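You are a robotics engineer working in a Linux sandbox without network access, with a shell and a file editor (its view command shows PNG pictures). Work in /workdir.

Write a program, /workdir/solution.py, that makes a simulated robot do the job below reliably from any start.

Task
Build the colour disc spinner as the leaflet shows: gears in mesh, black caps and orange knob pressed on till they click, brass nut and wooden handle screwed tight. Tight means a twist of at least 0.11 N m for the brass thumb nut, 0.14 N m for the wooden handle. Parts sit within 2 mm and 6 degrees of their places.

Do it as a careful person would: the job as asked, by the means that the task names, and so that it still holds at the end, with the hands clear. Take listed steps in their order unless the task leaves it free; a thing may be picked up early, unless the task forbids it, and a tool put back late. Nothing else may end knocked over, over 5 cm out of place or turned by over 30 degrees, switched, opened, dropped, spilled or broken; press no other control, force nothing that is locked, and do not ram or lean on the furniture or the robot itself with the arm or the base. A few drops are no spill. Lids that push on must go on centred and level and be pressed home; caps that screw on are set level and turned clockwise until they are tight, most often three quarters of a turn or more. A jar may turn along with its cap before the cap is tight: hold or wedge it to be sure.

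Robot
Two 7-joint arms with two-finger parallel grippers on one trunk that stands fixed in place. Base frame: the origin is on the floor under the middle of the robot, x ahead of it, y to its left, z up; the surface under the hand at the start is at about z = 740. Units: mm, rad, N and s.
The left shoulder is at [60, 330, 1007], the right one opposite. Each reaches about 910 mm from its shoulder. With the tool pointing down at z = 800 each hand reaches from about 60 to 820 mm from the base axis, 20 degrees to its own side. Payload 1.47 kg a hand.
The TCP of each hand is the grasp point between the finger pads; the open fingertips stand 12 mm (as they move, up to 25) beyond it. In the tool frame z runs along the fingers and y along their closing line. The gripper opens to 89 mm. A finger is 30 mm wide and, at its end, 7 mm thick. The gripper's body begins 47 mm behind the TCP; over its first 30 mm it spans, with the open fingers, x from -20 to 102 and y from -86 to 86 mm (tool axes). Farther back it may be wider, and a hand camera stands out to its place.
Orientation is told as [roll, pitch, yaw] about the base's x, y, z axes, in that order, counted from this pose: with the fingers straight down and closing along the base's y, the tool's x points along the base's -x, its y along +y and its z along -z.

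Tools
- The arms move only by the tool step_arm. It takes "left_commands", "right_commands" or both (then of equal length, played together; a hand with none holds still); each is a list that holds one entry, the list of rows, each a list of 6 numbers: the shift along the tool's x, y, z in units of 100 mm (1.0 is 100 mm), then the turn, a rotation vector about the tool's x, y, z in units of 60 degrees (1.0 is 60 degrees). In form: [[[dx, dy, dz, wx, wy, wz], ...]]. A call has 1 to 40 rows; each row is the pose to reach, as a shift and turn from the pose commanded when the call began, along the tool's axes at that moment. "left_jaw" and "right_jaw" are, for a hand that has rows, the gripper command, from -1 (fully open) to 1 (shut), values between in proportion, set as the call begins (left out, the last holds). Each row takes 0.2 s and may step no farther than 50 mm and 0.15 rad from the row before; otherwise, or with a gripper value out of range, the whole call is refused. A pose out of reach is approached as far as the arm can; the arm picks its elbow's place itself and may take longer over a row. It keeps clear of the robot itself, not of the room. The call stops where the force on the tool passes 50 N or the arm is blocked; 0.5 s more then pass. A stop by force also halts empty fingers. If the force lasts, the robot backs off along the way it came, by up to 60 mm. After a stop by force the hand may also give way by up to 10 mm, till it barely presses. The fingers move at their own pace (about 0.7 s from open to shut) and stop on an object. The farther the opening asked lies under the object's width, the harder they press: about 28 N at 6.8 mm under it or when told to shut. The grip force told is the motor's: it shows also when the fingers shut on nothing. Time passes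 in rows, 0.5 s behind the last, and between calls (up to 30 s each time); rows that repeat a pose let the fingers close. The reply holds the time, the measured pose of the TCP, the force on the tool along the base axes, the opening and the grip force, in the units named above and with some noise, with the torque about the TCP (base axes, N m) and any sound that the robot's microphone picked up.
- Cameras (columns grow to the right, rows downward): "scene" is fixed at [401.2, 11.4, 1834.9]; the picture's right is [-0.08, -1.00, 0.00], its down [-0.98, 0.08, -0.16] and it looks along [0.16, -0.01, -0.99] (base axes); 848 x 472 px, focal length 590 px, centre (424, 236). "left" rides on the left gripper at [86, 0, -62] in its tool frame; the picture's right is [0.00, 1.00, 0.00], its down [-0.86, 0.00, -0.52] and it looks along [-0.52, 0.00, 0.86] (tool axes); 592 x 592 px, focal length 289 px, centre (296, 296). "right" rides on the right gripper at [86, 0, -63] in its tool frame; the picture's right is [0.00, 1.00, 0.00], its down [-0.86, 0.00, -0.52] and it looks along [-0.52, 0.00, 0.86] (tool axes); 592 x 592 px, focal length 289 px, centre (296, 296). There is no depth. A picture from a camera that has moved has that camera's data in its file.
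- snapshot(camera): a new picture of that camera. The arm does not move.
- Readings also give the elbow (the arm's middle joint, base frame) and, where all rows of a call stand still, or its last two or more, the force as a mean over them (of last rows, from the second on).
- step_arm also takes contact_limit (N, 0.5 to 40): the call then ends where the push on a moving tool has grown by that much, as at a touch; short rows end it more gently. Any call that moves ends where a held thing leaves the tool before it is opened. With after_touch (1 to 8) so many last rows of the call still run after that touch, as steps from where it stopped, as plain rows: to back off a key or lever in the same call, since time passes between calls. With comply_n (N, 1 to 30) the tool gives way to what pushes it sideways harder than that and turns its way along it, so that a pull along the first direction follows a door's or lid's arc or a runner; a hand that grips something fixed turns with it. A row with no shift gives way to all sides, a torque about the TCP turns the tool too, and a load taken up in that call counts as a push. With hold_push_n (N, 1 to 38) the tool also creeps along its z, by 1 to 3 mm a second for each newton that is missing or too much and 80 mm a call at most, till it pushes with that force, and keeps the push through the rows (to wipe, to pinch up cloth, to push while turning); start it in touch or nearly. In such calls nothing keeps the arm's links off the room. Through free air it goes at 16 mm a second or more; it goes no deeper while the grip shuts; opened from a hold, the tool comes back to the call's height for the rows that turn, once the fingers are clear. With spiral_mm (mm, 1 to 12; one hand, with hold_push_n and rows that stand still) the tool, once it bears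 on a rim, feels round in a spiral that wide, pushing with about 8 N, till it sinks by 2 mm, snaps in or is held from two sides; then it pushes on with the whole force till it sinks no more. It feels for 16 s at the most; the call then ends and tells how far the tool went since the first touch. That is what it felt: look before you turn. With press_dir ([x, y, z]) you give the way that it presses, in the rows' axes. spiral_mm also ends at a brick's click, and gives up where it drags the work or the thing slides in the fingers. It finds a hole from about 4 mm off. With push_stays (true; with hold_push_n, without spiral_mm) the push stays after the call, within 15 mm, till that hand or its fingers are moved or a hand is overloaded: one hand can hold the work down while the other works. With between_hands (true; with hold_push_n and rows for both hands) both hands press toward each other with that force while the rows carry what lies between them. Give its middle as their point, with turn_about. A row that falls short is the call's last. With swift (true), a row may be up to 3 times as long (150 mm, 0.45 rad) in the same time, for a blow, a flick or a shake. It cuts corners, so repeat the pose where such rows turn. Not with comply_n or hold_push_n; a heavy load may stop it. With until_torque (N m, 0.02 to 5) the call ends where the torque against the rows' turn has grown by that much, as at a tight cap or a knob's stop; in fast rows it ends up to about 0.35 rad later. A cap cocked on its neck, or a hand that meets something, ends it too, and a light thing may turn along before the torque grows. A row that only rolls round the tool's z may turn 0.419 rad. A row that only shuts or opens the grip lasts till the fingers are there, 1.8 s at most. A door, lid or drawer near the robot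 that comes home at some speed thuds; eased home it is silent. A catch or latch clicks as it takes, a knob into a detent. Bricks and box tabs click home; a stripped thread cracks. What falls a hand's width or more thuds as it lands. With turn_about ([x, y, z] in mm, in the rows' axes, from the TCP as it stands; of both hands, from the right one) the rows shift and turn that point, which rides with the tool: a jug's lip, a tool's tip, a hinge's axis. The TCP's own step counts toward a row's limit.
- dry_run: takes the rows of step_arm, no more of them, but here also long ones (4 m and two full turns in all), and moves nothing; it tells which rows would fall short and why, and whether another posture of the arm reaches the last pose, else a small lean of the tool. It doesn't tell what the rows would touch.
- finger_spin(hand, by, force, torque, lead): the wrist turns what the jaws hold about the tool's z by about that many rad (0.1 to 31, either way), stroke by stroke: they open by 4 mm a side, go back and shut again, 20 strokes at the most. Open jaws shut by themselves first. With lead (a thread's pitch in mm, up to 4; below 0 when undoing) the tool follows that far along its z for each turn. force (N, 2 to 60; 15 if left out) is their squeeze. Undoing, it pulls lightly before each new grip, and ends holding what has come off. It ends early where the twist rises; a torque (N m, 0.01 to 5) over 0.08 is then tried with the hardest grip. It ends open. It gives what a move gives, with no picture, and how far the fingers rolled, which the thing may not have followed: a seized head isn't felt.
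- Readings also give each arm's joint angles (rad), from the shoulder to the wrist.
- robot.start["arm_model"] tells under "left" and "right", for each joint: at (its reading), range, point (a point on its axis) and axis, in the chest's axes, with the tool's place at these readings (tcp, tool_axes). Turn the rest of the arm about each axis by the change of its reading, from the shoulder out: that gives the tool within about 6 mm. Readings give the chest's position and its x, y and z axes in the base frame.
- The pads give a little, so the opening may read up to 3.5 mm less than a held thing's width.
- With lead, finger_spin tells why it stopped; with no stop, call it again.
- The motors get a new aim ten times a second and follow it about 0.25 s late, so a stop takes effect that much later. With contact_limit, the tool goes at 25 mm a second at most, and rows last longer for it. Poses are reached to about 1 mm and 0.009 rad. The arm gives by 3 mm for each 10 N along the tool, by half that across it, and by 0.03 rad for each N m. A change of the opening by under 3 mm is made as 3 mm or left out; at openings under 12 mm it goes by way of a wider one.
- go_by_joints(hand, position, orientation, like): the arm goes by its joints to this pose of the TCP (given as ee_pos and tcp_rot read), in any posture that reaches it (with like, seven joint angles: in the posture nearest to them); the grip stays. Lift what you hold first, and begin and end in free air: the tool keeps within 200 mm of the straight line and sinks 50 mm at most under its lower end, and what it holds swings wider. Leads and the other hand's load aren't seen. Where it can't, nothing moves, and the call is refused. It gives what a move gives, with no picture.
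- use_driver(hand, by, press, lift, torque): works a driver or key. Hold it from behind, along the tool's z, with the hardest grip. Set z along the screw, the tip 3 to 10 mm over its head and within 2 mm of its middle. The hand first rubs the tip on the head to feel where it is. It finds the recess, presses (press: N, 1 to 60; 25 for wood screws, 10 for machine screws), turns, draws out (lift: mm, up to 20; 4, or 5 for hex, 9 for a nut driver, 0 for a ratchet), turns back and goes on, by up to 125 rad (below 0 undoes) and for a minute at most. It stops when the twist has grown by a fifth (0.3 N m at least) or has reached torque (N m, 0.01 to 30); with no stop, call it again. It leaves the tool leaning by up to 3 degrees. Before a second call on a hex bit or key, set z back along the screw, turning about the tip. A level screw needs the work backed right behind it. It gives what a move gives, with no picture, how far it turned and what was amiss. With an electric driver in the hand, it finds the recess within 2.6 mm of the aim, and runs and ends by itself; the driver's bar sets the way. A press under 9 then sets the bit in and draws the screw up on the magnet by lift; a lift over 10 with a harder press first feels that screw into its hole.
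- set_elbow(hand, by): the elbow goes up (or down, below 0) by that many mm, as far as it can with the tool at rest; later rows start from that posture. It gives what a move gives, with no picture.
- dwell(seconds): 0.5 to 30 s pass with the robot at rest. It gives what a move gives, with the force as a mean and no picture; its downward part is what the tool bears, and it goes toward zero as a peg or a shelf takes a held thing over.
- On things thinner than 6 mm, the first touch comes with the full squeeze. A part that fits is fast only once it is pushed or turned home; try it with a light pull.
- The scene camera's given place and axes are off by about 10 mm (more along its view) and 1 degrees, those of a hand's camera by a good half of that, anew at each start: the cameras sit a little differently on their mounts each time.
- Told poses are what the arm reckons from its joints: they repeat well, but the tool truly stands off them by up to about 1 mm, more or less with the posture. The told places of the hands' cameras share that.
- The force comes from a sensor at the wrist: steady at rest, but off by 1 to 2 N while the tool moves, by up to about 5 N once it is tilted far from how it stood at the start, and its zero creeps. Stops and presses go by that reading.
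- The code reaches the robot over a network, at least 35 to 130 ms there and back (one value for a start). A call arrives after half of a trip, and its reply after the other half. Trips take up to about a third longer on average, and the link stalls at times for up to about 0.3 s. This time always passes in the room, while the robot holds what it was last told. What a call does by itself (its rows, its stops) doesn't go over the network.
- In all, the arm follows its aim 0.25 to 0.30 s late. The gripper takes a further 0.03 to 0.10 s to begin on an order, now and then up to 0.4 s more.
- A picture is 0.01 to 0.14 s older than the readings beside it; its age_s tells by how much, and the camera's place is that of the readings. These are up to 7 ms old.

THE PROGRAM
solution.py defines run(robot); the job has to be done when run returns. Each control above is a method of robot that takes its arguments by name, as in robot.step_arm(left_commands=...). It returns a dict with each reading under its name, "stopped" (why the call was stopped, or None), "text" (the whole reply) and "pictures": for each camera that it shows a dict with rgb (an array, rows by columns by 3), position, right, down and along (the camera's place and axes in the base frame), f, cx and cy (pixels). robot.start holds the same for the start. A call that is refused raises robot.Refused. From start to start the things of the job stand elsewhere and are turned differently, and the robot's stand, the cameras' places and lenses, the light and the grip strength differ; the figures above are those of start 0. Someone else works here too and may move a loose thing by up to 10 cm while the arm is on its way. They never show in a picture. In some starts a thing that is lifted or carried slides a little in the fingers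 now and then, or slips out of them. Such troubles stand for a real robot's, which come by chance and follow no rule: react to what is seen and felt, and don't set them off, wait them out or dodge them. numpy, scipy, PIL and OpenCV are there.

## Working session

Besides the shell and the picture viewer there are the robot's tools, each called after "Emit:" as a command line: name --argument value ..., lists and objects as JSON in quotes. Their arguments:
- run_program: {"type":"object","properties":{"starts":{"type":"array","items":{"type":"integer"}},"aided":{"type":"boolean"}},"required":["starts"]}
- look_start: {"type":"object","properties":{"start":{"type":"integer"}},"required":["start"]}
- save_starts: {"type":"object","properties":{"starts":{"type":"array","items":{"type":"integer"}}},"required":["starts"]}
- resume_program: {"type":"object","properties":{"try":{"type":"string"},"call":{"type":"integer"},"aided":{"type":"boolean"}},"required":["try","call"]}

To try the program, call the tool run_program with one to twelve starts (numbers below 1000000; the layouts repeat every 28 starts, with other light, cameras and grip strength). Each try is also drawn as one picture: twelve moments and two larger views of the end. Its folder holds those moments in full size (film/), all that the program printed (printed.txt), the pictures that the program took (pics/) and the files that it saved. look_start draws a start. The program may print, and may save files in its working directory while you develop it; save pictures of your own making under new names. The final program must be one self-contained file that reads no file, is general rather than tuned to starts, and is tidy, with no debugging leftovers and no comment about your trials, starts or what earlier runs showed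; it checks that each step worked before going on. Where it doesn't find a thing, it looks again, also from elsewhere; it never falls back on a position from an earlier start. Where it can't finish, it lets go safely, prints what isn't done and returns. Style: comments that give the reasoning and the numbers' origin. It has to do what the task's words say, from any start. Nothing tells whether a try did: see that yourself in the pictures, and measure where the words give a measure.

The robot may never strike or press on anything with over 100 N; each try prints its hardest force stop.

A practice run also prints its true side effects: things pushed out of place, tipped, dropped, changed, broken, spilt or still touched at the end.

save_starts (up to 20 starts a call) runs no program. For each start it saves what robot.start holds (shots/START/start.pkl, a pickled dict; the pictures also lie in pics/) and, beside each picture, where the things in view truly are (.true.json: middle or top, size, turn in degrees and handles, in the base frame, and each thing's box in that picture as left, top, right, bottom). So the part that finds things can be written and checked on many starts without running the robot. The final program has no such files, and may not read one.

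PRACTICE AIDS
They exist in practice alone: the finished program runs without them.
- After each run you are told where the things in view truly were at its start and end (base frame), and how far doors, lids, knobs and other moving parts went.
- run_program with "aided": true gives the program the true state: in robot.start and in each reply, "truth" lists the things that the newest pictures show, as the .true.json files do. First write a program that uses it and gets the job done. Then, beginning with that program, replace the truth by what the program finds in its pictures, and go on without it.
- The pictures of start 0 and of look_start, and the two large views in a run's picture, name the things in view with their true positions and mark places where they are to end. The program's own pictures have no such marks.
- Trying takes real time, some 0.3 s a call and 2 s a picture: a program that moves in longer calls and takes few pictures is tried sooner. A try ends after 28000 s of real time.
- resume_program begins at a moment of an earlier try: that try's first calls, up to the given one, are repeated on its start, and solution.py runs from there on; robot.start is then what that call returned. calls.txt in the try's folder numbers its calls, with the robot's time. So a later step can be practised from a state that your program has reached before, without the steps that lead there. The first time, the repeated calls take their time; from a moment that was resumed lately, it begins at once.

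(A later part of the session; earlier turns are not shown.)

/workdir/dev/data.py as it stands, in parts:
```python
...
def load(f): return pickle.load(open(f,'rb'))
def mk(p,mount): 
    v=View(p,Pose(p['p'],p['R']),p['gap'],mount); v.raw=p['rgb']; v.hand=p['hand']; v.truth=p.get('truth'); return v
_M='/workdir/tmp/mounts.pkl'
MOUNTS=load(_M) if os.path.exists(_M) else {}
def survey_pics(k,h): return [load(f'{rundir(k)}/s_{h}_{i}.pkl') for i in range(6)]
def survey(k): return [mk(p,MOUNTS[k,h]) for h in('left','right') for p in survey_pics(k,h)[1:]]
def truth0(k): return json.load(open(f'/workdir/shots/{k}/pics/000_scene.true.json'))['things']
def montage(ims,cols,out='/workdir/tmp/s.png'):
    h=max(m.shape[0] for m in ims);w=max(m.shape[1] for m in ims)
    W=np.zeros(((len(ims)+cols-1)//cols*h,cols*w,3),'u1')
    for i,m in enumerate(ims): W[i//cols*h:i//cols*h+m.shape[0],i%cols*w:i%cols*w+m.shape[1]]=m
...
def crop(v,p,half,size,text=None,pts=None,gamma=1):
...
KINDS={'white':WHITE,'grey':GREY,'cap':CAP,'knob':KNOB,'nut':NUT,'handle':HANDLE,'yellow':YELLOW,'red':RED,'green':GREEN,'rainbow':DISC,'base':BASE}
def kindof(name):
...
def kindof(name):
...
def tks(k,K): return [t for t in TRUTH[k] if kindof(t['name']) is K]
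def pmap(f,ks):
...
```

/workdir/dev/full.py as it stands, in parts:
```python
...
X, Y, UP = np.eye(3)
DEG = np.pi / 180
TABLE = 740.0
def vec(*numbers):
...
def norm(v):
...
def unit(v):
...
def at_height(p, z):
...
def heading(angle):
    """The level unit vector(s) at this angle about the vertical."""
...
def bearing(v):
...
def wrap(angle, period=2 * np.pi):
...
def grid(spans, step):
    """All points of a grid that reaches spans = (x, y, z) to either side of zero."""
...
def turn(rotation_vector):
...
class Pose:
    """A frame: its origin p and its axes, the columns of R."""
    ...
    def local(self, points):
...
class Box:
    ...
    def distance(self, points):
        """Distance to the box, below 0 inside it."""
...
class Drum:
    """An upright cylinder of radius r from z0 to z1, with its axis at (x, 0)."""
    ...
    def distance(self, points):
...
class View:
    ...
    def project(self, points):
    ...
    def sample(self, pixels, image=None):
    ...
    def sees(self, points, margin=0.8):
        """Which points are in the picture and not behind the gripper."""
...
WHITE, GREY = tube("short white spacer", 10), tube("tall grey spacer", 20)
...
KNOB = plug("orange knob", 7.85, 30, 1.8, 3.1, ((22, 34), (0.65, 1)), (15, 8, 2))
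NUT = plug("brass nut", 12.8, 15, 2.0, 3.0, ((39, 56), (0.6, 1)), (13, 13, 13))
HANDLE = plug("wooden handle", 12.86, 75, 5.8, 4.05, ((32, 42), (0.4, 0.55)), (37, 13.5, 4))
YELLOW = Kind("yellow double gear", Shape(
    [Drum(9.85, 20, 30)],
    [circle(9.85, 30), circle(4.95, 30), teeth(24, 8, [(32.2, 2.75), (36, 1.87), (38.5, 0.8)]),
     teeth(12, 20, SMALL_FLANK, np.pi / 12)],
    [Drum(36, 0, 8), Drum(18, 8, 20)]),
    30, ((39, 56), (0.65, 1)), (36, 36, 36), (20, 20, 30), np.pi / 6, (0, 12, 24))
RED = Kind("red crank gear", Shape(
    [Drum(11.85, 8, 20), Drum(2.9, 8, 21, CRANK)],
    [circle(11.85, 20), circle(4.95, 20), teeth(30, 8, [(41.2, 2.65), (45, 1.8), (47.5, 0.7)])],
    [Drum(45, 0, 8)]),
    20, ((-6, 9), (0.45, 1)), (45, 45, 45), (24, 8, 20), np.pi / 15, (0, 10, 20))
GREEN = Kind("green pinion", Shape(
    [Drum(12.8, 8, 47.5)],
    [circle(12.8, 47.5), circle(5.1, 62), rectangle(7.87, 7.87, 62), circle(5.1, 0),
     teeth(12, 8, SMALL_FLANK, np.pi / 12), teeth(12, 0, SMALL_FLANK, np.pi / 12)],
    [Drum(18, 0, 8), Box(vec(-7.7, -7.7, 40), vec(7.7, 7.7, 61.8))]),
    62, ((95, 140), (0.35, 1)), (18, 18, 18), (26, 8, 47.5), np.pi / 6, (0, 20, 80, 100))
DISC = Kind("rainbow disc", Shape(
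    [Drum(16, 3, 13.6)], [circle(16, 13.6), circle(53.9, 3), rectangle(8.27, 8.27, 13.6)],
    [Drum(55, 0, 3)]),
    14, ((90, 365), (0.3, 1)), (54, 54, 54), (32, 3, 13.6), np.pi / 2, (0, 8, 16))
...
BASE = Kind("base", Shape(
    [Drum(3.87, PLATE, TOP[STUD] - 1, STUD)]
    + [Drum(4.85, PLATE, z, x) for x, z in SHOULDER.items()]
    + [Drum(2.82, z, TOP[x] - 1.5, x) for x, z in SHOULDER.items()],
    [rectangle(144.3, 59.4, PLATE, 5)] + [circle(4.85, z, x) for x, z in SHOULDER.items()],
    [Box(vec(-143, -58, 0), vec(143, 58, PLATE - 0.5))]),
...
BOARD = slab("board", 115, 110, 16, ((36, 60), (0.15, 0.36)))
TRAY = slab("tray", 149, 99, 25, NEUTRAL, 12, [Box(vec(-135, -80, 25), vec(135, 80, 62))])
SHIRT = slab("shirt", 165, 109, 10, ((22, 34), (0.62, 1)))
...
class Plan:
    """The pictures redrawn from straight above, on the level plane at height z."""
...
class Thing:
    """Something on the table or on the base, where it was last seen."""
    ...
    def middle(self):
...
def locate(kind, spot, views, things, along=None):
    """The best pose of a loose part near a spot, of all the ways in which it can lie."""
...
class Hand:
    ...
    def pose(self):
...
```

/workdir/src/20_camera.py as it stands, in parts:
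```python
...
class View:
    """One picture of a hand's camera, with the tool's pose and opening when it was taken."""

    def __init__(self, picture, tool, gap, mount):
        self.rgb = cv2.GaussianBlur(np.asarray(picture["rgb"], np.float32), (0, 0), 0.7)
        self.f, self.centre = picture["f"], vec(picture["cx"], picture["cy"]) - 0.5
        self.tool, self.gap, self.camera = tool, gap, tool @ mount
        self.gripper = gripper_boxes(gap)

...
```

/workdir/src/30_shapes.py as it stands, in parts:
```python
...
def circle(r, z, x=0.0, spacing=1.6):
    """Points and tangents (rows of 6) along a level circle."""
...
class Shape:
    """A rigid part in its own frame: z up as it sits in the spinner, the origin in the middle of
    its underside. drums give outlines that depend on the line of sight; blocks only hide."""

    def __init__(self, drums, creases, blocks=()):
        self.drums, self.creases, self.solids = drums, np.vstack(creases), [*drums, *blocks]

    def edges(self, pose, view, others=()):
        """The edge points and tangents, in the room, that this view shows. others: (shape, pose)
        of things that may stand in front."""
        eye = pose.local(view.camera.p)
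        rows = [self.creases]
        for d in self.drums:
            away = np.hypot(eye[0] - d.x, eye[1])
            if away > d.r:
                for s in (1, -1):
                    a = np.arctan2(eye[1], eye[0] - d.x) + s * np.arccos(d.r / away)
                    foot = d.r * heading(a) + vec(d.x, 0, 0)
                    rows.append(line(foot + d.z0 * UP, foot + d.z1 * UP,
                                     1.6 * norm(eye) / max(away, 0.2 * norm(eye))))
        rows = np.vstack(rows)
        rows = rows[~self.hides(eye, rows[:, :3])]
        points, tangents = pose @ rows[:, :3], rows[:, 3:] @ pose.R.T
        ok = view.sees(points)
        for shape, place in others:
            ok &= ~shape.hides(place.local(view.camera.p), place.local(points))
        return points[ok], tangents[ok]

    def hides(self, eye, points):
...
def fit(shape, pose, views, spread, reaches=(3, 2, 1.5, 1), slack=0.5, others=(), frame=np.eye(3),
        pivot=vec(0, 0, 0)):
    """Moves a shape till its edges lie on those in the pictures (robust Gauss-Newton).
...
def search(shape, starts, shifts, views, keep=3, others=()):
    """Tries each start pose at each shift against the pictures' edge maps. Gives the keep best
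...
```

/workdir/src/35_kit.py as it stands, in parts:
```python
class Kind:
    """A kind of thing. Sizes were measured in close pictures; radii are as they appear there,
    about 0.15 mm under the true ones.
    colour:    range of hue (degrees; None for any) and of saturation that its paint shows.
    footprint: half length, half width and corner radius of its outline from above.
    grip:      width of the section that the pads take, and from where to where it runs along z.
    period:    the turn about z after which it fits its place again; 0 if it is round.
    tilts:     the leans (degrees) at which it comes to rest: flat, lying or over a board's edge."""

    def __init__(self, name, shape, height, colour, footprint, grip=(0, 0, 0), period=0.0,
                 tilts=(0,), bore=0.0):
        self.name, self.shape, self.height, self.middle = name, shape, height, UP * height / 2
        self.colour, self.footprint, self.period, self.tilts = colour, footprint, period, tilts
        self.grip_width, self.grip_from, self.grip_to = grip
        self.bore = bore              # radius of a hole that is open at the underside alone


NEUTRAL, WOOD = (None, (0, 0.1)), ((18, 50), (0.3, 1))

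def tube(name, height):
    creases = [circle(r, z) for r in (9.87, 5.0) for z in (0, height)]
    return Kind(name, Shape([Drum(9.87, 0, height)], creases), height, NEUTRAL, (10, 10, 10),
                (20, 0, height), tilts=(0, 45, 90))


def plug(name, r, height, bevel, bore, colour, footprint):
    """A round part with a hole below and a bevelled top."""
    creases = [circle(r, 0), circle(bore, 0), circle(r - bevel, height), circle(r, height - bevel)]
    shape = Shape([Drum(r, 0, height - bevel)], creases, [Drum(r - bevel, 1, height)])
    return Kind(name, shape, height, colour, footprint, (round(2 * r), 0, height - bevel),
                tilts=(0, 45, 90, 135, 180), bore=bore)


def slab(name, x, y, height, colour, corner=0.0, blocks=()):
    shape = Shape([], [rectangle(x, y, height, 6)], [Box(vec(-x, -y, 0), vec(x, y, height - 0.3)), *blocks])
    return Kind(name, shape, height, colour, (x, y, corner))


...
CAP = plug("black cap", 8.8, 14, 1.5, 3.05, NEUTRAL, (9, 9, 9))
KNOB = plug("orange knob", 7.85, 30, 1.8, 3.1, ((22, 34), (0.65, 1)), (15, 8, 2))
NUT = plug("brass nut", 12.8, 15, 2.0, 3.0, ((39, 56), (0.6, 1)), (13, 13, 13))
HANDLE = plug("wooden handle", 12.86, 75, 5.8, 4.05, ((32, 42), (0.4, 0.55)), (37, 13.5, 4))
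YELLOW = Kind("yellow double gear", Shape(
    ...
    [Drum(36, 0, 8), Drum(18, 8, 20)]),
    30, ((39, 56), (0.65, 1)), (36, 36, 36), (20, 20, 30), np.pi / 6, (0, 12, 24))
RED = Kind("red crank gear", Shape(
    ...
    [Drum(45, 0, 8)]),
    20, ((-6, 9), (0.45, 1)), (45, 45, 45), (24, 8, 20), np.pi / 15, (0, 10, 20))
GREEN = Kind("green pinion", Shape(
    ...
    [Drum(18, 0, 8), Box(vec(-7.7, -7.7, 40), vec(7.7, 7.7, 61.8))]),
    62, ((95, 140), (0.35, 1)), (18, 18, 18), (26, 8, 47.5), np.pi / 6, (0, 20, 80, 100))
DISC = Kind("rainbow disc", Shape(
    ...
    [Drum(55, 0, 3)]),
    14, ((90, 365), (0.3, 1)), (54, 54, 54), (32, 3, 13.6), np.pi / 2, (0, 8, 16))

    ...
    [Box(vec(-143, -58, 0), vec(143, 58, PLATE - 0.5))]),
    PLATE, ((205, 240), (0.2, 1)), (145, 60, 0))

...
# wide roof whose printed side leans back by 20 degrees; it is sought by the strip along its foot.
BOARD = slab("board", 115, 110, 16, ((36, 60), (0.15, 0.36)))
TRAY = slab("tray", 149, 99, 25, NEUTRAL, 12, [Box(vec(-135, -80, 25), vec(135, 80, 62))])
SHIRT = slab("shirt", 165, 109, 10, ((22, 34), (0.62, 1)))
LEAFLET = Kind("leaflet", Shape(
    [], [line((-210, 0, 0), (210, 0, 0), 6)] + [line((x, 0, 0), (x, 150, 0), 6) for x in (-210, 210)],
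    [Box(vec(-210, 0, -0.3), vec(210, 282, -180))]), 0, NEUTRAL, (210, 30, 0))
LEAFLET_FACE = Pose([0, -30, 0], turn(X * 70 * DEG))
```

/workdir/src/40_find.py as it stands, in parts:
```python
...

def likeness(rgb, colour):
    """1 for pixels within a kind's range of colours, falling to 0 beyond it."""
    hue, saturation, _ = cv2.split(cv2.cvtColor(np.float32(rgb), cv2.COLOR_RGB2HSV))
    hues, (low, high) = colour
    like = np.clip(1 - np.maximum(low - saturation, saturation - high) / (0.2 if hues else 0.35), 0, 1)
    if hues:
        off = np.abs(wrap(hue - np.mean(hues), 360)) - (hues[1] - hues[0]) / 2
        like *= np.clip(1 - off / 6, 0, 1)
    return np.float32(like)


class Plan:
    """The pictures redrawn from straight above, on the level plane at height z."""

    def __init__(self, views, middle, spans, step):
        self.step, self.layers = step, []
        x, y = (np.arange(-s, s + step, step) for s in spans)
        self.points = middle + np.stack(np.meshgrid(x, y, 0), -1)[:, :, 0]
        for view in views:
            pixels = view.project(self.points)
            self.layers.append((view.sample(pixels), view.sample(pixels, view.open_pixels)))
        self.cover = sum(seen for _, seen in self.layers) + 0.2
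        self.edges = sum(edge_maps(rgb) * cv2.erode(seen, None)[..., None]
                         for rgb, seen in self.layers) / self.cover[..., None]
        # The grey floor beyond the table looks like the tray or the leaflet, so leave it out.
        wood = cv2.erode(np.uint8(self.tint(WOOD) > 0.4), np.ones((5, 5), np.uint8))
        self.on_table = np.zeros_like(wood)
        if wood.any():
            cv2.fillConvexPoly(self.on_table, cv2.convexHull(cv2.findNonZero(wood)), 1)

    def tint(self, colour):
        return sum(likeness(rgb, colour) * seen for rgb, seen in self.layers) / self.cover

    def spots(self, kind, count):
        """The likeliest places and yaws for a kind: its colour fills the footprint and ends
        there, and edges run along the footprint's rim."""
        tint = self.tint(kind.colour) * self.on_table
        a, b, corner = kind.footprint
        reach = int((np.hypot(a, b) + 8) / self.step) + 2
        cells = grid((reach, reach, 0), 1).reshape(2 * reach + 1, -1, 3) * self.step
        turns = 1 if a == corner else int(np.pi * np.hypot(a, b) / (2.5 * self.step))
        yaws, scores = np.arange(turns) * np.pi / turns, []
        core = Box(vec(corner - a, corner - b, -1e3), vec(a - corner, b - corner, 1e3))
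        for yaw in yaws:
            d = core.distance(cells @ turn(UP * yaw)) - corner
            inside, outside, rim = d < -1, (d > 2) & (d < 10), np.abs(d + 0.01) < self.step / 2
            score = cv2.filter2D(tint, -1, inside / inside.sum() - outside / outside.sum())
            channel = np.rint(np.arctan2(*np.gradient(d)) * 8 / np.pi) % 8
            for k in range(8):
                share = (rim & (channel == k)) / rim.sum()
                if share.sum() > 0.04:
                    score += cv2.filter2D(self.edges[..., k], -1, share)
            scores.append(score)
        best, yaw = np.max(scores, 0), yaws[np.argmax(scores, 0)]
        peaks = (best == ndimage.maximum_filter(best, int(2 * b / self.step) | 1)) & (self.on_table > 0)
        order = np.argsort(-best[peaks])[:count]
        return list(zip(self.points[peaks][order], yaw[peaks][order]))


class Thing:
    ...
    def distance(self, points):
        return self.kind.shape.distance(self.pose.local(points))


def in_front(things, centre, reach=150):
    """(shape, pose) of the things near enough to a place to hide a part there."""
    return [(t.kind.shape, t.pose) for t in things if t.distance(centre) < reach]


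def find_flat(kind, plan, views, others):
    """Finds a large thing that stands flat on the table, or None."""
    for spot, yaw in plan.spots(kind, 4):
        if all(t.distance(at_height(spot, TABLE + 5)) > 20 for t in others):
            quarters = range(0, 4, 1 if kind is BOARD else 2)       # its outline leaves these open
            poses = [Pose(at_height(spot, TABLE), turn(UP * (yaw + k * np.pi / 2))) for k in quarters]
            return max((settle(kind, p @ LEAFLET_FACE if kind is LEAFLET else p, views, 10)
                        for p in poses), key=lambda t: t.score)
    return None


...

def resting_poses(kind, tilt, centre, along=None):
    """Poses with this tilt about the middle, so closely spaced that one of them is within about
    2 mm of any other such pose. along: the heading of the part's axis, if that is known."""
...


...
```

View /workdir/tmp/s.png

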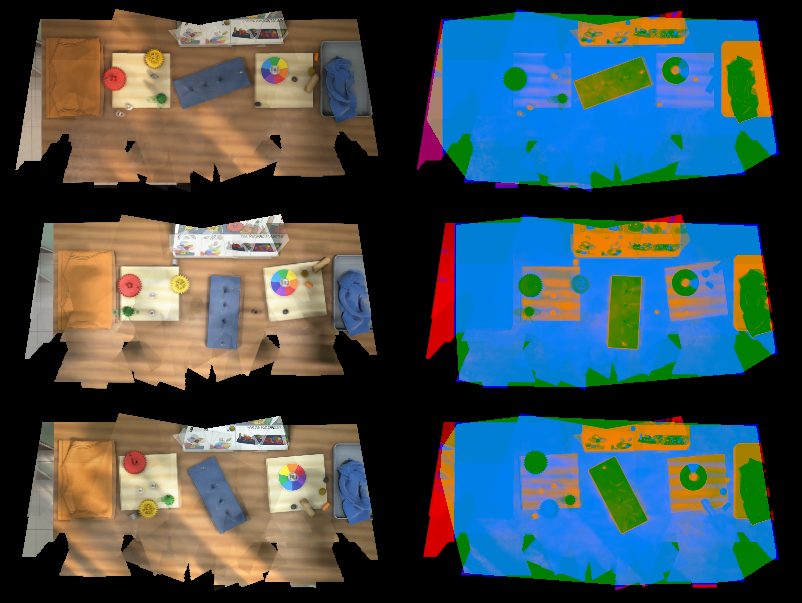

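```bash
cd /workdir; python - <<'EOF'
s=open('src/40_find.py').read()
a=s.index('def likeness');b=s.index('class Plan')
s=s[:a]+'''def likeness(rgb, colours):
    """1 for pixels within one of these ranges of hue and saturation, falling to 0 beyond them."""
    hue, saturation, _ = cv2.split(cv2.cvtColor(np.float32(rgb), cv2.COLOR_RGB2HSV))
    best = 0
    for hues, (low, high) in colours:
        beyond = np.maximum(low - saturation, saturation - high)
        like = np.clip(1 - beyond / (0.2 if hues else 0.35), 0, 1)
        if hues:
            off = np.abs(wrap(hue - np.mean(hues), 360)) - (hues[1] - hues[0]) / 2
            like *= np.clip(1 - off / 6, 0, 1)
        best = np.maximum(best, like)
    return np.float32(best)


def white_balance(pictures):
    """Gains that undo a camera's colour cast: they give the table top, which fills most of these
    pictures, the ratio of red, green and blue that it has on average over many cameras."""
    rgb = np.float32(np.vstack([p["rgb"][::4, ::4] for p in pictures]))
    wood = rgb[(likeness(rgb, [((20, 32), (0.35, 0.55))]) > 0.5) & (rgb.max(2) < 250)]
    return np.float32(vec(1.35, 1, 0.72) / np.median(wood / wood[:, 1:2], 0))


'''+s[b:]
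s=s.replace("self.tint(WOOD)","self.tint([WOOD])").replace("def tint(self, colour)","def tint(self, colours)").replace("likeness(rgb, colour) * seen","likeness(rgb, colours) * seen").replace("kind.colour)","kind.colours)")
s=s.replace('''    for spot, yaw in plan.spots(kind, 4):
        if all(''','''    for spot, yaw in plan.spots(kind, 6):
        if kind is LEAFLET and abs(np.sin(yaw)) < 0.7:              # it is set up to be read
            continue
        if all(''')
open('src/40_find.py','w').write(s)
s=open('src/35_kit.py').read()
import re
s=s.replace("NEUTRAL, WOOD = (None, (0, 0.1)), ((18, 50), (0.3, 1))","NEUTRAL, WOOD, BLUE = (None, (0, 0.1)), ((18, 50), (0.38, 1)), ((205, 240), (0.2, 1))")
s=s.replace("self.colour, self.footprint, self.period, self.tilts = colour,","self.colours, self.footprint, self.period, self.tilts = colours,").replace("height, colour, footprint, grip","height, colours, footprint, grip").replace("    colour:    range of","    colours:   ranges of")
s=s.replace("height, NEUTRAL, (10","height, [NEUTRAL], (10").replace("height, colour, footprint, (round","height, [colour], footprint, (round")
s=s.replace("def slab(name, x, y, height, colour,","def slab(name, x, y, height, colours,").replace("shape, height, colour, (x, y","shape, height, colours, (x, y")
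s=re.sub(r"^(    \d+, )(\(\(-?\d+, \d+\), \([\d.]+, 1\)\))",r"\1[\2]",s,flags=re.M)
s=s.replace("PLATE, ((205, 240), (0.2, 1)),","PLATE, [BLUE],").replace("16, ((36, 60), (0.15, 0.36)))","16, [((36, 60), (0.15, 0.36))])").replace("25, NEUTRAL, 12","25, [NEUTRAL, BLUE], 12").replace("10, ((22, 34), (0.62, 1)))","10, [((22, 34), (0.62, 1))])").replace("0, NEUTRAL, (210","0, [NEUTRAL], (210")
open('src/35_kit.py','w').write(s)
s=open('src/20_camera.py').read()
s=s.replace('''def __init__(self, picture, tool, gap, mount):
        self.rgb = cv2.GaussianBlur(np.asarray(picture["rgb"], np.float32), (0, 0), 0.7)''','''def __init__(self, picture, tool, gap, mount, gains=1.0):
        self.rgb = cv2.GaussianBlur(np.asarray(picture["rgb"], np.float32), (0, 0), 0.7)
        burnt = np.clip((self.rgb.min(2, keepdims=True) - 225) / 25, 0, 1)  # white has no cast
        self.rgb *= gains + (1 - gains) * burnt''')
open('src/20_camera.py','w').write(s)
s=open('dev/data.py').read()
s=s.replace("def mk(p,mount): \n    v=View(p,Pose(p['p'],p['R']),p['gap'],mount)","def mk(p,mount,gains=1.0): \n    v=View(p,Pose(p['p'],p['R']),p['gap'],mount,gains)")
s=s.replace("def survey(k): return [mk(p,MOUNTS[k,h]) for h in('left','right') for p in survey_pics(k,h)[1:]]","def survey(k):\n    out=[]\n    for h in('left','right'):\n        ps=survey_pics(k,h)[1:];g=white_balance(ps);out+=[mk(p,MOUNTS[k,h],g) for p in ps]\n    return out")
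open('dev/data.py','w').write(s)
EOF
dev/py tmp/a.py | grep '|'
```

```text
 0 | shir 0.43 -5,-6 -3 t=6.6
 4 | shir 0.29 3,-5 1 t=6.6
10 | leaf 0.72 2,-4 0 | shir 0.51 -1,-48 -3 t=6.9
14 | shir 0.43 2,-42 0 t=6.6
19 | shir 0.24 -3,1 3 t=6.5
23 | leaf 0.49 4,1 0 t=6.6
24 | shir 0.53 -15,-30 9 t=6.5
```

```bash
cd /workdir; cat >> dev/data.py <<'EOF'
ALLK={K.name:K for K in(*KINDS.values(),BOARD,TRAY,SHIRT,LEAFLET)}
def furn(k): return [Thing(ALLK[n],Pose(p,R)) for n,p,R in load(f'/workdir/tmp/furn{k}.pkl')]
def err(k,t):
    q=min(tks(k,t.kind),key=lambda q:norm(t.middle-q['centre']))
    tl=t.pose.tilt/DEG;e=tl-q['tilt']
    if t.kind in(WHITE,GREY): e=min(tl,180-tl)-min(q['tilt'],180-q['tilt'])
    return norm(t.middle-q['centre']),e,q
EOF
cat > tmp/c.py <<'EOF'
from data import *
def one(k):
    V=survey(k);t0=time.time();W=furn(k)
    fine=Plan(V,vec(560,0,758),(360,700),2);s=f'{k:2d}'
    for K in (DISC,RED,YELLOW,GREEN,HANDLE,KNOB,NUT):
        c=[]
        for i,(spot,yaw) in enumerate(fine.spots(K,40)):
            if any(t.distance(at_height(spot,max(TABLE+18,t.middle[2]) if t.kind is not BASE else 755))<1 for t in W if t.kind not in(BOARD,SHIRT)): continue
            c.append((locate(K,spot,V,W,yaw if K is HANDLE else None),i))
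            if len(c)>=(4 if K is HANDLE else 2 if K in(KNOB,NUT) else 1): break
        c.sort(key=lambda x:-x[0].score);t=c[0][0];W.append(t);d,e,q=err(k,t)
        s+=f' |{K.name[-4:]} {t.score:.2f}'+(f'>{c[1][0].score:.2f} #{c[0][1]}' if len(c)>1 else '')+(f' d{d:.0f}' if d>3.5 else '')+(f' e{e:.0f}/{q["tilt"]}' if abs(e)>8 else '')
    pickle.dump([(t.kind.name,t.pose.p,t.pose.R) for t in W],open(f'tmp/big{k}.pkl','wb'))
    return s+f' t={time.time()-t0:.0f}'
pmap(one,range(28))
EOF
dev/py tmp/c.py
```

```text
 0 |disc 0.89 |gear 0.52 d10 e10/0 |gear 0.84 |nion 0.42 d528 e101/0 |ndle 0.77>0.44 #0 |knob 0.65>0.43 #0 | nut 0.43>0.43 #1 d655 e130/0 t=11
 1 |disc 0.88 |gear 0.89 |gear 0.90 |nion 0.23 d417 e103/0 |ndle 0.63>0.49 #0 |knob 0.48>0.42 #1 d225 e29/90 | nut 0.38>0.35 #0 d6 e150/0 t=12
 2 |disc 0.92 |gear 0.79 |gear 0.87 |nion 0.44 d481 e103/0 |ndle 0.62>0.45 #0 |knob 0.62>0.36 #0 e-9/90 | nut 0.50>0.24 #0 t=11
 3 |disc 0.92 |gear 0.89 |gear 0.86 |nion 0.21 d481 e100/0 |ndle 0.54>0.53 #0 |knob 0.77>0.36 #0 | nut 0.43>0.27 #0 d21 e176/0 t=12
 4 |disc 0.91 |gear 0.83 |gear 0.89 |nion 0.45 d776 e11/90 |ndle 0.61>0.47 #0 d6 |knob 0.52>0.33 #0 d9 e-30/90 | nut 0.68>0.31 #0 t=12
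 5 |disc 0.90 |gear 0.75 |gear 0.83 |nion 0.31 d634 e97/0 |ndle 0.66>0.61 #3 d552 |knob 0.47>0.33 #0 d7 e-43/90 | nut 0.46>0.29 #0 d13 e45/0 t=11
 6 |disc 0.89 |gear 0.84 |gear 0.88 |nion 0.38 d498 |ndle 0.50>0.25 #0 |knob 0.59>0.34 #0 | nut 0.42>0.29 #0 d12 e143/0 t=11
 7 |disc 0.88 |gear 0.85 |gear 0.86 |nion 0.26 d705 e-23/101 |ndle 0.51>0.38 #0 |knob 0.68>0.35 #0 | nut 0.44>0.33 #0 e100/0 t=10
 8 |disc 0.86 |gear 0.78 |gear 0.86 |nion 0.24 d648 e-19/100 |ndle 0.64>0.44 #0 d6 |knob 0.69>0.51 #0 | nut 0.66>0.28 #0 t=13
 9 |disc 0.92 |gear 0.87 |gear 0.93 |nion 0.36 d410 e103/0 |ndle 0.70>0.48 #0 d6 |knob 0.59>0.38 #0 d6 | nut 0.55>0.32 #0 t=13
10 |disc 0.93 |gear 0.79 |gear 0.90 |nion 0.24 d602 e100/0 |ndle 0.65>0.52 #0 |knob 0.65>0.37 #0 | nut 0.52>0.34 #0 d21 e176/0 t=12
11 |disc 0.25 d531 e-13/16 |gear 0.73 |gear 0.65 |nion 0.30 d566 e-22/100 |ndle 0.72>0.28 #0 |knob 0.43>0.43 #0 d4 e-43/90 | nut 0.44>0.33 #0 e102/0 t=10
12 |disc 0.90 |gear 0.87 |gear 0.91 |nion 0.25 d707 e78/0 |ndle 0.66>0.37 #0 |knob 0.75>0.34 #0 | nut 0.41>0.29 #0 e96/0 t=12
13 |disc 0.90 |gear 0.83 |gear 0.87 |nion 0.23 d430 e96/0 |ndle 0.57>0.57 #0 d5 |knob 0.60>0.33 #0 | nut 0.45>0.34 #0 e102/0 t=13
14 |disc 0.95 |gear 0.86 |gear 0.90 |nion 0.22 d437 e100/0 |ndle 0.64>0.45 #0 |knob 0.70>0.33 #0 | nut 0.62>0.24 #0 t=12
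15 |disc 0.91 |gear 0.50 |gear 0.86 |nion 0.46 d535 e105/0 |ndle 0.67>0.51 #2 d534 |knob 0.69>0.35 #0 | nut 0.35>0.34 #1 d600 e93/0 t=12
16 |disc 0.93 |gear 0.79 |gear 0.86 |nion 0.26 d477 e83/0 |ndle 0.67>0.34 #0 |knob 0.57>0.50 #0 d12 e49/90 | nut 0.38>0.31 #0 d20 t=11
17 |disc 0.89 |gear 0.85 |gear 0.89 |nion 0.29 d611 e100/0 |ndle 0.58>0.55 #0 d7 |knob 0.81>0.41 #0 | nut 0.36>0.28 #0 e94/0 t=12
18 |disc 0.89 |gear 0.86 |gear 0.92 |nion 0.32 d540 e-20/100 |ndle 0.63>0.61 #3 d641 |knob 0.42>0.29 #0 d12 e-86/90 | nut 0.45>0.30 #0 e100/0 t=12
19 |disc 0.92 |gear 0.85 |gear 0.87 |nion 0.24 d501 e85/0 |ndle 0.70>0.61 #0 |knob 0.47>0.26 #0 d7 e39/90 | nut 0.44>0.35 #0 t=13
20 |disc 0.86 |gear 0.79 |gear 0.85 |nion 0.25 d561 e80/0 |ndle 0.53>0.49 #3 d239 |knob 0.76>0.37 #0 d8 | nut 0.48>0.34 #0 d12 e41/0 t=13
21 |disc 0.88 |gear 0.82 |gear 0.86 |nion 0.27 d493 e99/0 |ndle 0.59>0.56 #0 d4 |knob 0.62>0.34 #0 d16 | nut 0.45>0.31 #0 d6 e151/0 t=13
22 |disc 0.92 |gear 0.79 |gear 0.86 |nion 0.30 d467 e100/0 |ndle 0.49>0.45 #0 |knob 0.71>0.30 #0 | nut 0.59>0.26 #0 t=14
23 |disc 0.93 |gear 0.87 |gear 0.93 |nion 0.25 d499 e80/0 |ndle 0.74>0.46 #0 |knob 0.51>0.38 #0 d5 e-44/90 | nut 0.62>0.31 #0 t=9
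24 |disc 0.91 |gear 0.86 |gear 0.86 |nion 0.22 d402 e72/0 |ndle 0.75>0.70 #0 |knob 0.40>0.28 #0 d8 e43/90 | nut 0.61>0.21 #0 t=13
25 |disc 0.83 |gear 0.74 |gear 0.83 |nion 0.29 d526 e-23/100 |ndle 0.68>0.49 #2 d731 |knob 0.69>0.41 #1 | nut 0.54>0.35 #0 t=14
26 |disc 0.93 |gear 0.84 |gear 0.88 |nion 0.21 d476 e101/0 |ndle 0.74>0.46 #0 |knob 0.72>0.26 #0 | nut 0.46>0.27 #0 d19 e179/0 t=12
27 |disc 0.93 |gear 0.83 |gear 0.86 |nion 0.41 d725 |ndle 0.67>0.49 #0 |knob 0.70>0.40 #0 | nut 0.61>0.24 #0 t=13
```

```bash
cd /workdir; cat > tmp/b.py <<'EOF'
from data import *
ims=[]
for k in (0,1,3,4,7,8,9,10,12,27):
    V=survey(k);q=tks(k,NUT)[0];c=np.array(q['centre'])
    vs=sorted([v for v in V if v.sees(c[None],8)[0]],key=lambda v:norm(v.camera.p-c))[:3]
    for v in (vs*3)[:3]: ims.append(crop(v,c,26,150,f'{k} {q["tilt"]}'))
montage(ims,9)
EOF
dev/py tmp/b.py
```

```text
(no output)
```

View /workdir/tmp/s.png

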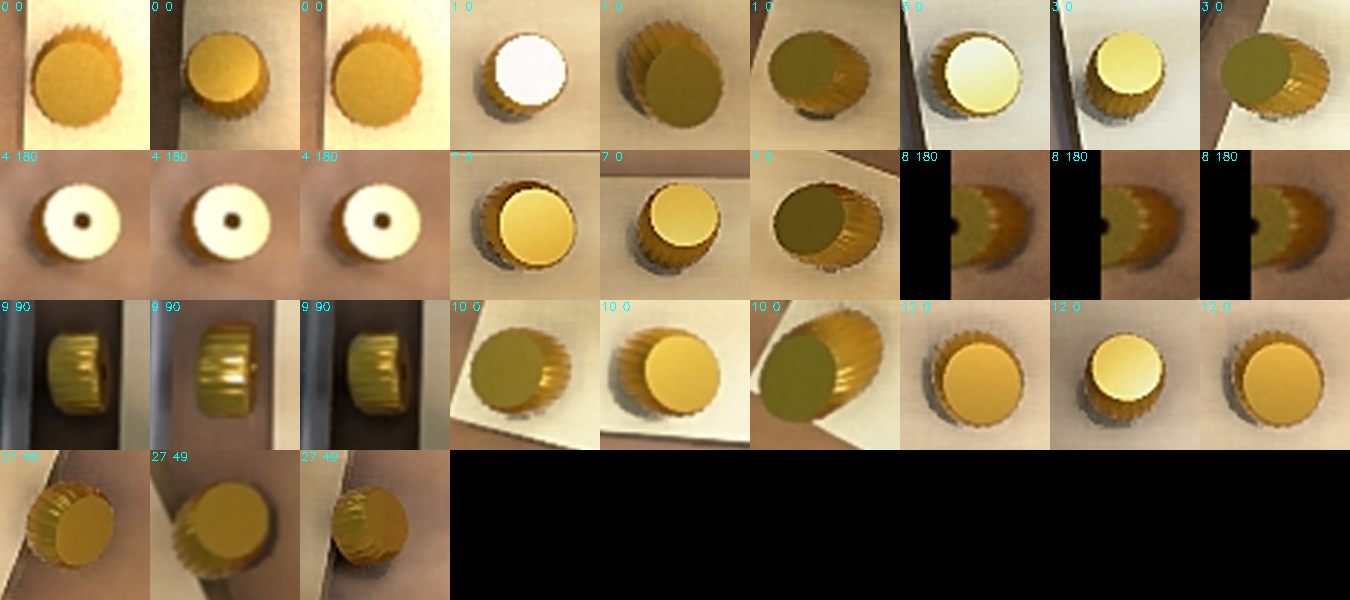

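```bash
cd /workdir; python - <<'EOF'
s=open('src/30_shapes.py').read()
s=s.replace('''    its underside. drums give outlines that depend on the line of sight; blocks only hide."""

    def __init__(self, drums, creases, blocks=()):
        self.drums, self.creases, self.solids = drums, np.vstack(creases), [*drums, *blocks]
''','''    its underside. drums give outlines that depend on the line of sight; blocks only hide; a
    rounded rim shows only where it is the outline, on the side away from the eye."""

    def __init__(self, drums, creases, blocks=(), rim=np.zeros((0, 6))):
        self.drums, self.creases, self.solids = drums, np.vstack(creases), [*drums, *blocks]
        self.rim = rim
''')
s=s.replace("        rows = [self.creases]\n","        rows = [self.creases, self.rim[(self.rim[:, :2] * (eye - self.rim[:, :3])[:, :2]).sum(1) < 0]]\n")
open('src/30_shapes.py','w').write(s)
s=open('src/35_kit.py').read()
s=s.replace('''circle(r - bevel, height), circle(r, height - bevel)]
    shape = Shape([Drum(r, 0, height - bevel)], creases, [Drum(r - bevel, 1, height)])''','''circle(r - bevel, height)]
    shape = Shape([Drum(r, 0, height - bevel)], creases, [Drum(r - bevel, 1, height)],
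                  circle(r, height - bevel))''')
open('src/35_kit.py','w').write(s)
EOF
cat > tmp/b.py <<'EOF'
from data import *
import collections
S=collections.defaultdict(list)
for k in range(28):
    V=survey(k);W=furn(k)
    for v in V:
        P=np.c_[np.random.uniform(300,440,30),np.random.uniform(-500,500,30),np.full(30,740)]
        S['table']+=list(v.sample(v.project(P[v.sees(P,5)])))
        for t in v.truth:
            K=kindof(t['name']); c=np.array(t['centre'])
            if K in(BOARD,SHIRT):
                P=c+np.c_[np.random.uniform(-90,90,(20,2)),np.full(20,8)];S[K.name]+=list(v.sample(v.project(P[v.sees(P,5)])))
            if K not in(WHITE,GREY,CAP,KNOB,NUT,HANDLE): continue
            r=6 if K is not HANDLE else 8
            P=c+grid([r,r,0],r/3); P=P[norm(P-c)<=r]
            if v.sees(P,3).all() and not any(w.kind is not BOARD and w.kind.shape.hides(w.pose.local(v.camera.p),w.pose.local(P)).any() for w in W):
                col=v.sample(v.project(P));S[K.name]+=list(col)
                ring=v.sample(v.project(c+25*heading(np.arange(20)*.314)))
                on=t['foot_top_z'][0]>750
                S[K.name+(' onboard' if on else ' ontable')].append(np.percentile(col.mean(1),75)/np.median(ring.mean(1)))
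for n,a in sorted(S.items()):
    a=np.array(a);q=[3,20,50,80,97]
    if a.ndim==1: print(n,np.percentile(a,q));continue
    hsv=cv2.cvtColor(a[None].astype('f4')/255,cv2.COLOR_RGB2HSV)[0]; h=(hsv[:,0]+60)%360-60
    print(f'{n:20s} H',np.percentile(h,q).round(0),'S',np.percentile(hsv[:,1],q))
EOF
dev/py tmp/b.py
```

```text
black cap            H [-51.  -5.  39. 232. 291.] S [0.01 0.02 0.04 0.07 0.29]
black cap onboard [0.32 0.35 0.42 0.56 0.73]
black cap ontable [0.45 0.56 0.63 0.83 0.97]
board                H [  2.  35.  38.  44. 237.] S [0.09 0.24 0.3  0.51 0.79]
brass nut            H [39. 42. 44. 47. 87.] S [0.03 0.61 0.75 0.77 0.82]
brass nut onboard [0.39 0.48 0.75 1.08 1.49]
brass nut ontable [0.69 0.81 1.05 1.44 1.71]
orange knob          H [22. 24. 26. 27. 33.] S [0.46 0.63 0.74 0.82 0.86]
orange knob onboard [0.78 0.81 0.9  1.09 1.49]
orange knob ontable [0.95 1.12 1.26 1.53 2.65]
shirt                H [27. 27. 28. 28. 30.] S [0.63 0.65 0.67 0.69 0.71]
short white spacer   H [-15.  20.  30.  38. 249.] S [0.01 0.03 0.08 0.2  0.31]
short white spacer onboard [0.93 1.04 1.14 1.23 1.7 ]
short white spacer ontable [1.14 1.43 1.73 1.92 2.04]
table                H [23. 25. 26. 27. 30.] S [0.37 0.42 0.45 0.48 0.52]
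tall grey spacer     H [-43.  18.  42. 248. 285.] S [0.01 0.02 0.04 0.15 0.34]
tall grey spacer onboard [0.66 0.85 0.88 0.92 1.17]
tall grey spacer ontable [1.14 1.3  1.41 1.5  1.76]
wooden handle        H [30. 31. 32. 34. 39.] S [0.29 0.38 0.43 0.47 0.52]
wooden handle onboard [0.92 1.02 1.07 1.22 1.47]
wooden handle ontable [1.29 1.37 1.45 1.7  1.84]
```

```bash
cd /workdir; python - <<'EOF'
s=open('src/35_kit.py').read()
s=s.replace("((32, 42), (0.4, 0.55))","((31, 36), (0.38, 0.55))").replace("3.1, ((22, 34), (0.65, 1))","3.1, ((22, 30), (0.64, 1))").replace("((39, 56), (0.6, 1)), (13","((39, 52), (0.6, 1)), (13")
s=s.replace("    tilts:     the leans (degrees) at which it comes to rest: flat, lying or over a board's edge.","    tilts:     the tilts (degrees) at which it rests on a flat top.\n    props:     more tilts that it may have where an edge props it up.")
s=s.replace("tilts=(0,), bore=0.0):","tilts=(0,), props=(), bore=0.0):")
s=s.replace("        self.grip_width, self.grip_from, self.grip_to = grip\n","        self.props, (self.grip_width, self.grip_from, self.grip_to) = props, grip\n")
s=s.replace("tilts=(0, 45, 90))","tilts=(0, 90), props=(30, 60))").replace("tilts=(0, 45, 90, 135, 180), bore","tilts=(0, 90, 180), props=(40, 70, 110, 140), bore")
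s=s.replace("np.pi / 6, (0, 12, 24))","np.pi / 6, props=(12, 24))").replace("np.pi / 15, (0, 10, 20))","np.pi / 15, props=(10, 20))").replace("np.pi / 6, (0, 20, 80, 100))","np.pi / 6, (0, 100.5), (20, 75, 90, 115))").replace("np.pi / 2, (0, 8, 16))","np.pi / 2, props=(8, 16))")
open('src/35_kit.py','w').write(s)
s=open('src/40_find.py').read()
s=s.replace('''        return self.kind.shape.distance(self.pose.local(points))
''','''        return self.kind.shape.distance(self.pose.local(points))

    def outside(self, spot):
        """How far a spot lies outside the thing as seen from above; below 0 inside it."""
        if self.kind.grip_width or self.kind is LEAFLET:
            return self.distance(at_height(spot, TABLE) + np.arange(0, 40, 1.5)[:, None] * UP).min()
        return (np.abs(self.pose.local(spot)[:2]) - self.kind.footprint[:2]).max()
''')
a=s.index('def resting_poses')
s=s[:a]+'''def tilted_poses(kind, tilt, along=None):
    """Axes with this tilt, so closely spaced that one of them is within about 2 mm of any other.
    along: the heading of the part's axis, either way, if that is known."""
    size = max(kind.height / 2, kind.footprint[0])
    count = max(1, round(2 * np.pi * np.sin(tilt) * size / 4))
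    spins = np.linspace(0, kind.period, 4 if kind is DISC else 3, False) if kind.period else [0]
    return [turn(heading(azimuth + np.pi / 2) * tilt) @ turn(UP * spin)
            for azimuth in np.arange(count) * 2 * np.pi / count for spin in spins
            if along is None or count == 1 or abs(wrap(azimuth - along, np.pi)) < 20 * DEG]


def paint(thing, views, others):
    """How well the kind's colour fills a part's outline in the pictures, and ends there."""
    total = count = 0
    size = 1.5 * max(thing.kind.height / 2, thing.kind.footprint[0])
    for view in views:
        eye = view.camera.p
        across = np.linalg.svd([thing.middle - eye])[2][1:]
        points = thing.middle + (grid((15, 15, 0), 1)[:, :2] * size / 15) @ across
        inside = thing.kind.shape.hides(thing.pose.local(eye), thing.pose.local(2 * points - eye))
        ring = ndimage.binary_dilation(inside.reshape(31, 31), iterations=3).ravel() & ~inside
        seen = view.sees(points)
        for shape, place in others:
            seen &= ~shape.hides(place.local(eye), place.local(points + unit(eye - points) * size / 2))
        like = likeness(view.sample(view.project(points)[None]), thing.kind.colours)[0]
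        if (inside & seen).any() and (ring & seen).any():
            weight = seen[inside].mean()
            total += weight * (like[inside & seen].mean() - like[ring & seen].mean())
            count += weight
    return total / (count + 0.1)


def refine(kind, pose, views, others, propped):
    """Fits a loose part that is within about 3 mm of this pose. On a flat top it can only slide,
    turn and roll."""
    roll = 0.15 if pose.tilt > 1 else 0.015
    spread = [3, 3, 3, 0.15, 0.15, 0.15] if propped else [3, 3, 0.4, roll, 0.015, 0.15]
    result = fit(kind.shape, pose, views, spread, others=others, pivot=kind.middle,
                 frame=turn(UP * bearing(pose.axis)), slack=0.5 if len(views) > 1 else 0.1)
    thing = Thing(kind, result.pose)
    edges = result.score * result.count / (result.count + 10)
    thing.score = (edges + paint(thing, views, others)) / 2 - 0.03 * propped
    return thing


def locate(kind, spot, views, things, along=None):
    """The best pose of a loose part near a spot, of all the ways in which it can lie there."""
    views = sorted((v for v in views if v.sees(spot[None], -5)[0]),
                   key=lambda v: norm(v.camera.p - spot))[:4]
    size = max(kind.height / 2, kind.footprint[0])
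    others, shifts = in_front(things, spot, size + 30), grid([14 if kind.height > 25 else 9] * 2 + [0], 1.5)
    tops = {t.pose.p[2] + t.kind.height: t.outside(spot) for t in sorted(
        things, key=lambda t: -t.outside(spot)) if t.kind in (BOARD, BASE, SHIRT)}
    levels = [z for z, out in tops.items() if out < 10] + [TABLE] * (min(tops.values(), default=0) > -10)
    ways = [(tilt, level, False) for tilt in kind.tilts for level in levels]
    if any(abs(t.outside(spot)) < size + 5 for t in things):
        ways += [(tilt, min(levels) + rise, True) for tilt in kind.props for rise in (0, 5)]
    found = []
    for tilt, level, propped in ways:
        starts = []
        for R in tilted_poses(kind, tilt * DEG, along):
            lowest = (kind.shape.hull @ R[2]).min()
            starts.append(Pose(at_height(spot - R @ kind.middle, level - lowest), R))
        found += [refine(kind, pose, views, others, propped)
                  for pose in search(kind.shape, starts, shifts, views, 2, others)]
    return max(found, key=lambda t: t.score)
'''
open('src/40_find.py','w').write(s)
s=open('src/30_shapes.py').read()
s=s.replace("        self.rim = rim\n","""        self.rim = rim
        self.hull = np.vstack([self.creases] + [circle(d.r, z, d.x) for d in self.solids if isinstance(d, Drum)
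                                                for z in (d.z0, d.z1)])[:, :3]
""")
open('src/30_shapes.py','w').write(s)
EOF
cat > tmp/c.py <<'EOF'
from data import *
def one(k):
    V=survey(k);t0=time.time();W=furn(k)
    fine=Plan(V,vec(560,0,758),(360,700),2);s=f'{k:2d}'
    for K in (DISC,RED,YELLOW,GREEN,HANDLE,KNOB,NUT):
        c=[]
        for i,(spot,yaw) in enumerate(fine.spots(K,40)):
            if any(t.outside(spot)<1 for t in W if t.kind not in(BOARD,SHIRT,BASE)): continue
            c.append((locate(K,spot,V,W,yaw if K is HANDLE else None),i))
            if len(c)>=(3 if K is HANDLE else 2 if K in(KNOB,NUT) else 1): break
        c.sort(key=lambda x:-x[0].score);t=c[0][0];W.append(t);d,e,q=err(k,t)
        if K in(HANDLE,KNOB,NUT) or t.score<.65 or d>3.5 or abs(e)>8:
            s+=f' |{K.name[:3]} {t.score:.2f}'+(f'>{c[1][0].score:.2f} #{c[0][1]}' if len(c)>1 else '')+(f' d{d:.0f}' if d>3.5 else '')+(f' e{e:.0f}/{q["tilt"]}' if abs(e)>8 else '')
    pickle.dump([(t.kind.name,t.pose.p,t.pose.R) for t in W],open(f'tmp/big{k}.pkl','wb'))
    return s+f' t={time.time()-t0:.0f}'
pmap(one,range(28))
EOF
dev/py tmp/c.py
```

```text
multiprocessing.pool.RemoteTraceback: 
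"""
Traceback (most recent call last):
  File "/workdir/tmp/c.py", line 9, in one
    c.append((locate(K,spot,V,W,yaw if K is HANDLE else None),i))
              ~~~~~~^^^^^^^^^^^^^^^^^^^^^^^^^^^^^^^^^^^^^^^^^
  File "/workdir/dev/full.py", line 752, in locate
    levels = [z for z, out in tops.items() if out < 10] + [TABLE] * (min(tops.values(), default=0) > -10)
                                                          ~~~~~~~~^~~~~~~~~~~~~~~~~~~~~~~~~~~~~~~~~~~~~~~
TypeError: can't multiply sequence by non-int of type 'numpy.bool'
"""

The above exception was the direct cause of the following exception:

Traceback (most recent call last):
  File "/workdir/tmp/c.py", line 16, in <module>
    pmap(one,range(28))
    ~~~~^^^^^^^^^^^^^^^
  File "/workdir/dev/data.py", line 65, in pmap
    for s in p.imap(f,ks):
             ~~~~~~^^^^^^
TypeError: can't multiply sequence by non-int of type 'numpy.bool'
```

```bash
cd /workdir; python - <<'EOF'
s=open('src/40_find.py').read()
a=s.index("    tops = {t.pose");b=s.index("    ways = [(tilt, level")
s=s[:a]+'''    tops = [(t.pose.p[2] + t.kind.height, t.outside(spot)) for t in things
            if t.kind in (BOARD, BASE, SHIRT)]
    levels = [z for z, out in tops if out < 10] + [TABLE] * all(out > -10 for _, out in tops)
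'''+s[b:]
open('src/40_find.py','w').write(s)
EOF
dev/py tmp/c.py 2>&1 | tail -30
```

```text
 0 |woo 0.52>0.26 #0 |ora 0.57>0.28 #0 |bra 0.70>0.25 #0 t=9
 1 |woo 0.53>0.27 #0 |ora 0.84>0.21 #0 |bra 0.60>0.14 #0 t=15
 2 |woo 0.59>0.28 #0 |ora 0.54>0.31 #0 d10 e-12/90 |bra 0.64>0.13 #0 t=16
 3 |woo 0.69>0.24 #0 |ora 0.74>0.22 #0 |bra 0.60>0.21 #0 t=14
 4 |gre 0.58 d8 |woo 0.62>0.20 #0 |ora 0.75>0.28 #0 |bra 0.55>0.25 #0 t=13
 5 |woo 0.55>0.26 #0 |ora 0.73>0.34 #0 |bra 0.58>0.15 #0 t=15
 6 |gre 0.41 d7 |woo 0.55>0.21 #0 |ora 0.64>0.35 #0 |bra 0.63>0.19 #0 t=11
 7 |gre 0.44 d11 e-13/101 |woo 0.49>0.03 #0 |ora 0.72>0.29 #0 |bra 0.74>0.14 #0 t=12
 8 |gre 0.42 d7 |woo 0.57>0.25 #0 |ora 0.70>0.33 #0 |bra 0.62>0.15 #0 t=10
 9 |woo 0.51>0.49 #2 |ora 0.51>0.30 #0 |bra 0.63>0.17 #0 t=18
10 |woo 0.51>0.32 #0 |ora 0.63>0.18 #0 |bra 0.71>0.16 #0 t=11
11 |rai 0.40 d532 e-16/16 |red 0.11 d543 e20/0 |yel 0.64 |gre 0.35 d565 |woo 0.59>0.22 #0 |ora 0.68>0.20 #0 |bra 0.61>0.13 #0 t=14
12 |woo 0.61>0.21 #0 |ora 0.75>0.29 #0 |bra 0.68>0.17 #0 t=17
13 |woo 0.61>0.61 #0 |ora 0.68>0.30 #0 |bra 0.62>0.20 #0 t=11
14 |woo 0.62>0.25 #0 |ora 0.74>0.24 #0 |bra 0.58>0.15 #0 t=15
15 |woo 0.63>0.16 #0 |ora 0.70>0.23 #0 |bra 0.66>0.18 #0 t=9
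16 |woo 0.53>0.33 #0 |ora 0.58>0.35 #0 |bra 0.68>0.14 #0 t=15
17 |woo 0.62>0.27 #0 |ora 0.79>0.19 #0 |bra 0.66>0.15 #0 t=12
18 |woo 0.52>0.37 #0 |ora 0.83>0.19 #0 |bra 0.66>0.19 #0 t=8
19 |woo 0.56>0.22 #0 |ora 0.78>0.33 #0 |bra 0.64>0.13 #0 t=13
20 |woo 0.58>0.34 #0 |ora 0.80>0.31 #0 |bra 0.72>0.15 #0 t=14
21 |woo 0.44>0.39 #0 d4 |ora 0.81>0.29 #0 |bra 0.62>0.17 #0 t=14
22 |woo 0.43>0.26 #0 |ora 0.75>0.34 #0 |bra 0.56>0.22 #0 t=11
23 |woo 0.75>0.32 #0 |ora 0.77>0.28 #0 |bra 0.69>0.14 #0 t=14
24 |woo 0.58>0.28 #0 |ora 0.80>0.24 #0 |bra 0.68>0.21 #0 t=13
25 |woo 0.45>0.30 #0 |ora 0.63>0.28 #1 |bra 0.56>0.14 #0 t=9
26 |woo 0.61>0.25 #0 |ora 0.76>0.30 #0 |bra 0.72>0.15 #0 t=14
27 |gre 0.37 d6 e9/92 |woo 0.61>0.22 #0 |ora 0.74>0.36 #0 |bra 0.71>0.19 #0 t=11
```

```bash
cd /workdir; sed -i 's/((90, 365), (0.3, 1))/((90, 320), (0.3, 1))/' src/35_kit.py; cat >> dev/data.py <<'EOF'
def things(f): return [Thing(ALLK[n],Pose(p,R)) for n,p,R in load(f)]
def overlay(t,V,half,size,n=3,text=''):
    c=t.middle;vs=sorted([v for v in V if v.sees(c[None],-5)[0]],key=lambda v:norm(v.camera.p-c))[:n]
    return [crop(v,c,half,size,text,[(t.kind.shape.edges(t.pose,v)[0],(255,0,255))]) for v in (vs*n)[:n]]
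EOF
cat > tmp/b.py <<'EOF'
from data import *
ims=[]
for k,K in ((4,GREEN),(6,GREEN),(7,GREEN),(8,GREEN),(27,GREEN),(2,KNOB)):
    t=[t for t in things(f'tmp/big{k}.pkl') if t.kind is K][0]
    ims+=overlay(t,survey(k),50,230,3,str(k))
montage(ims,6)
EOF
dev/py tmp/b.py
```

```text
(no output)
```

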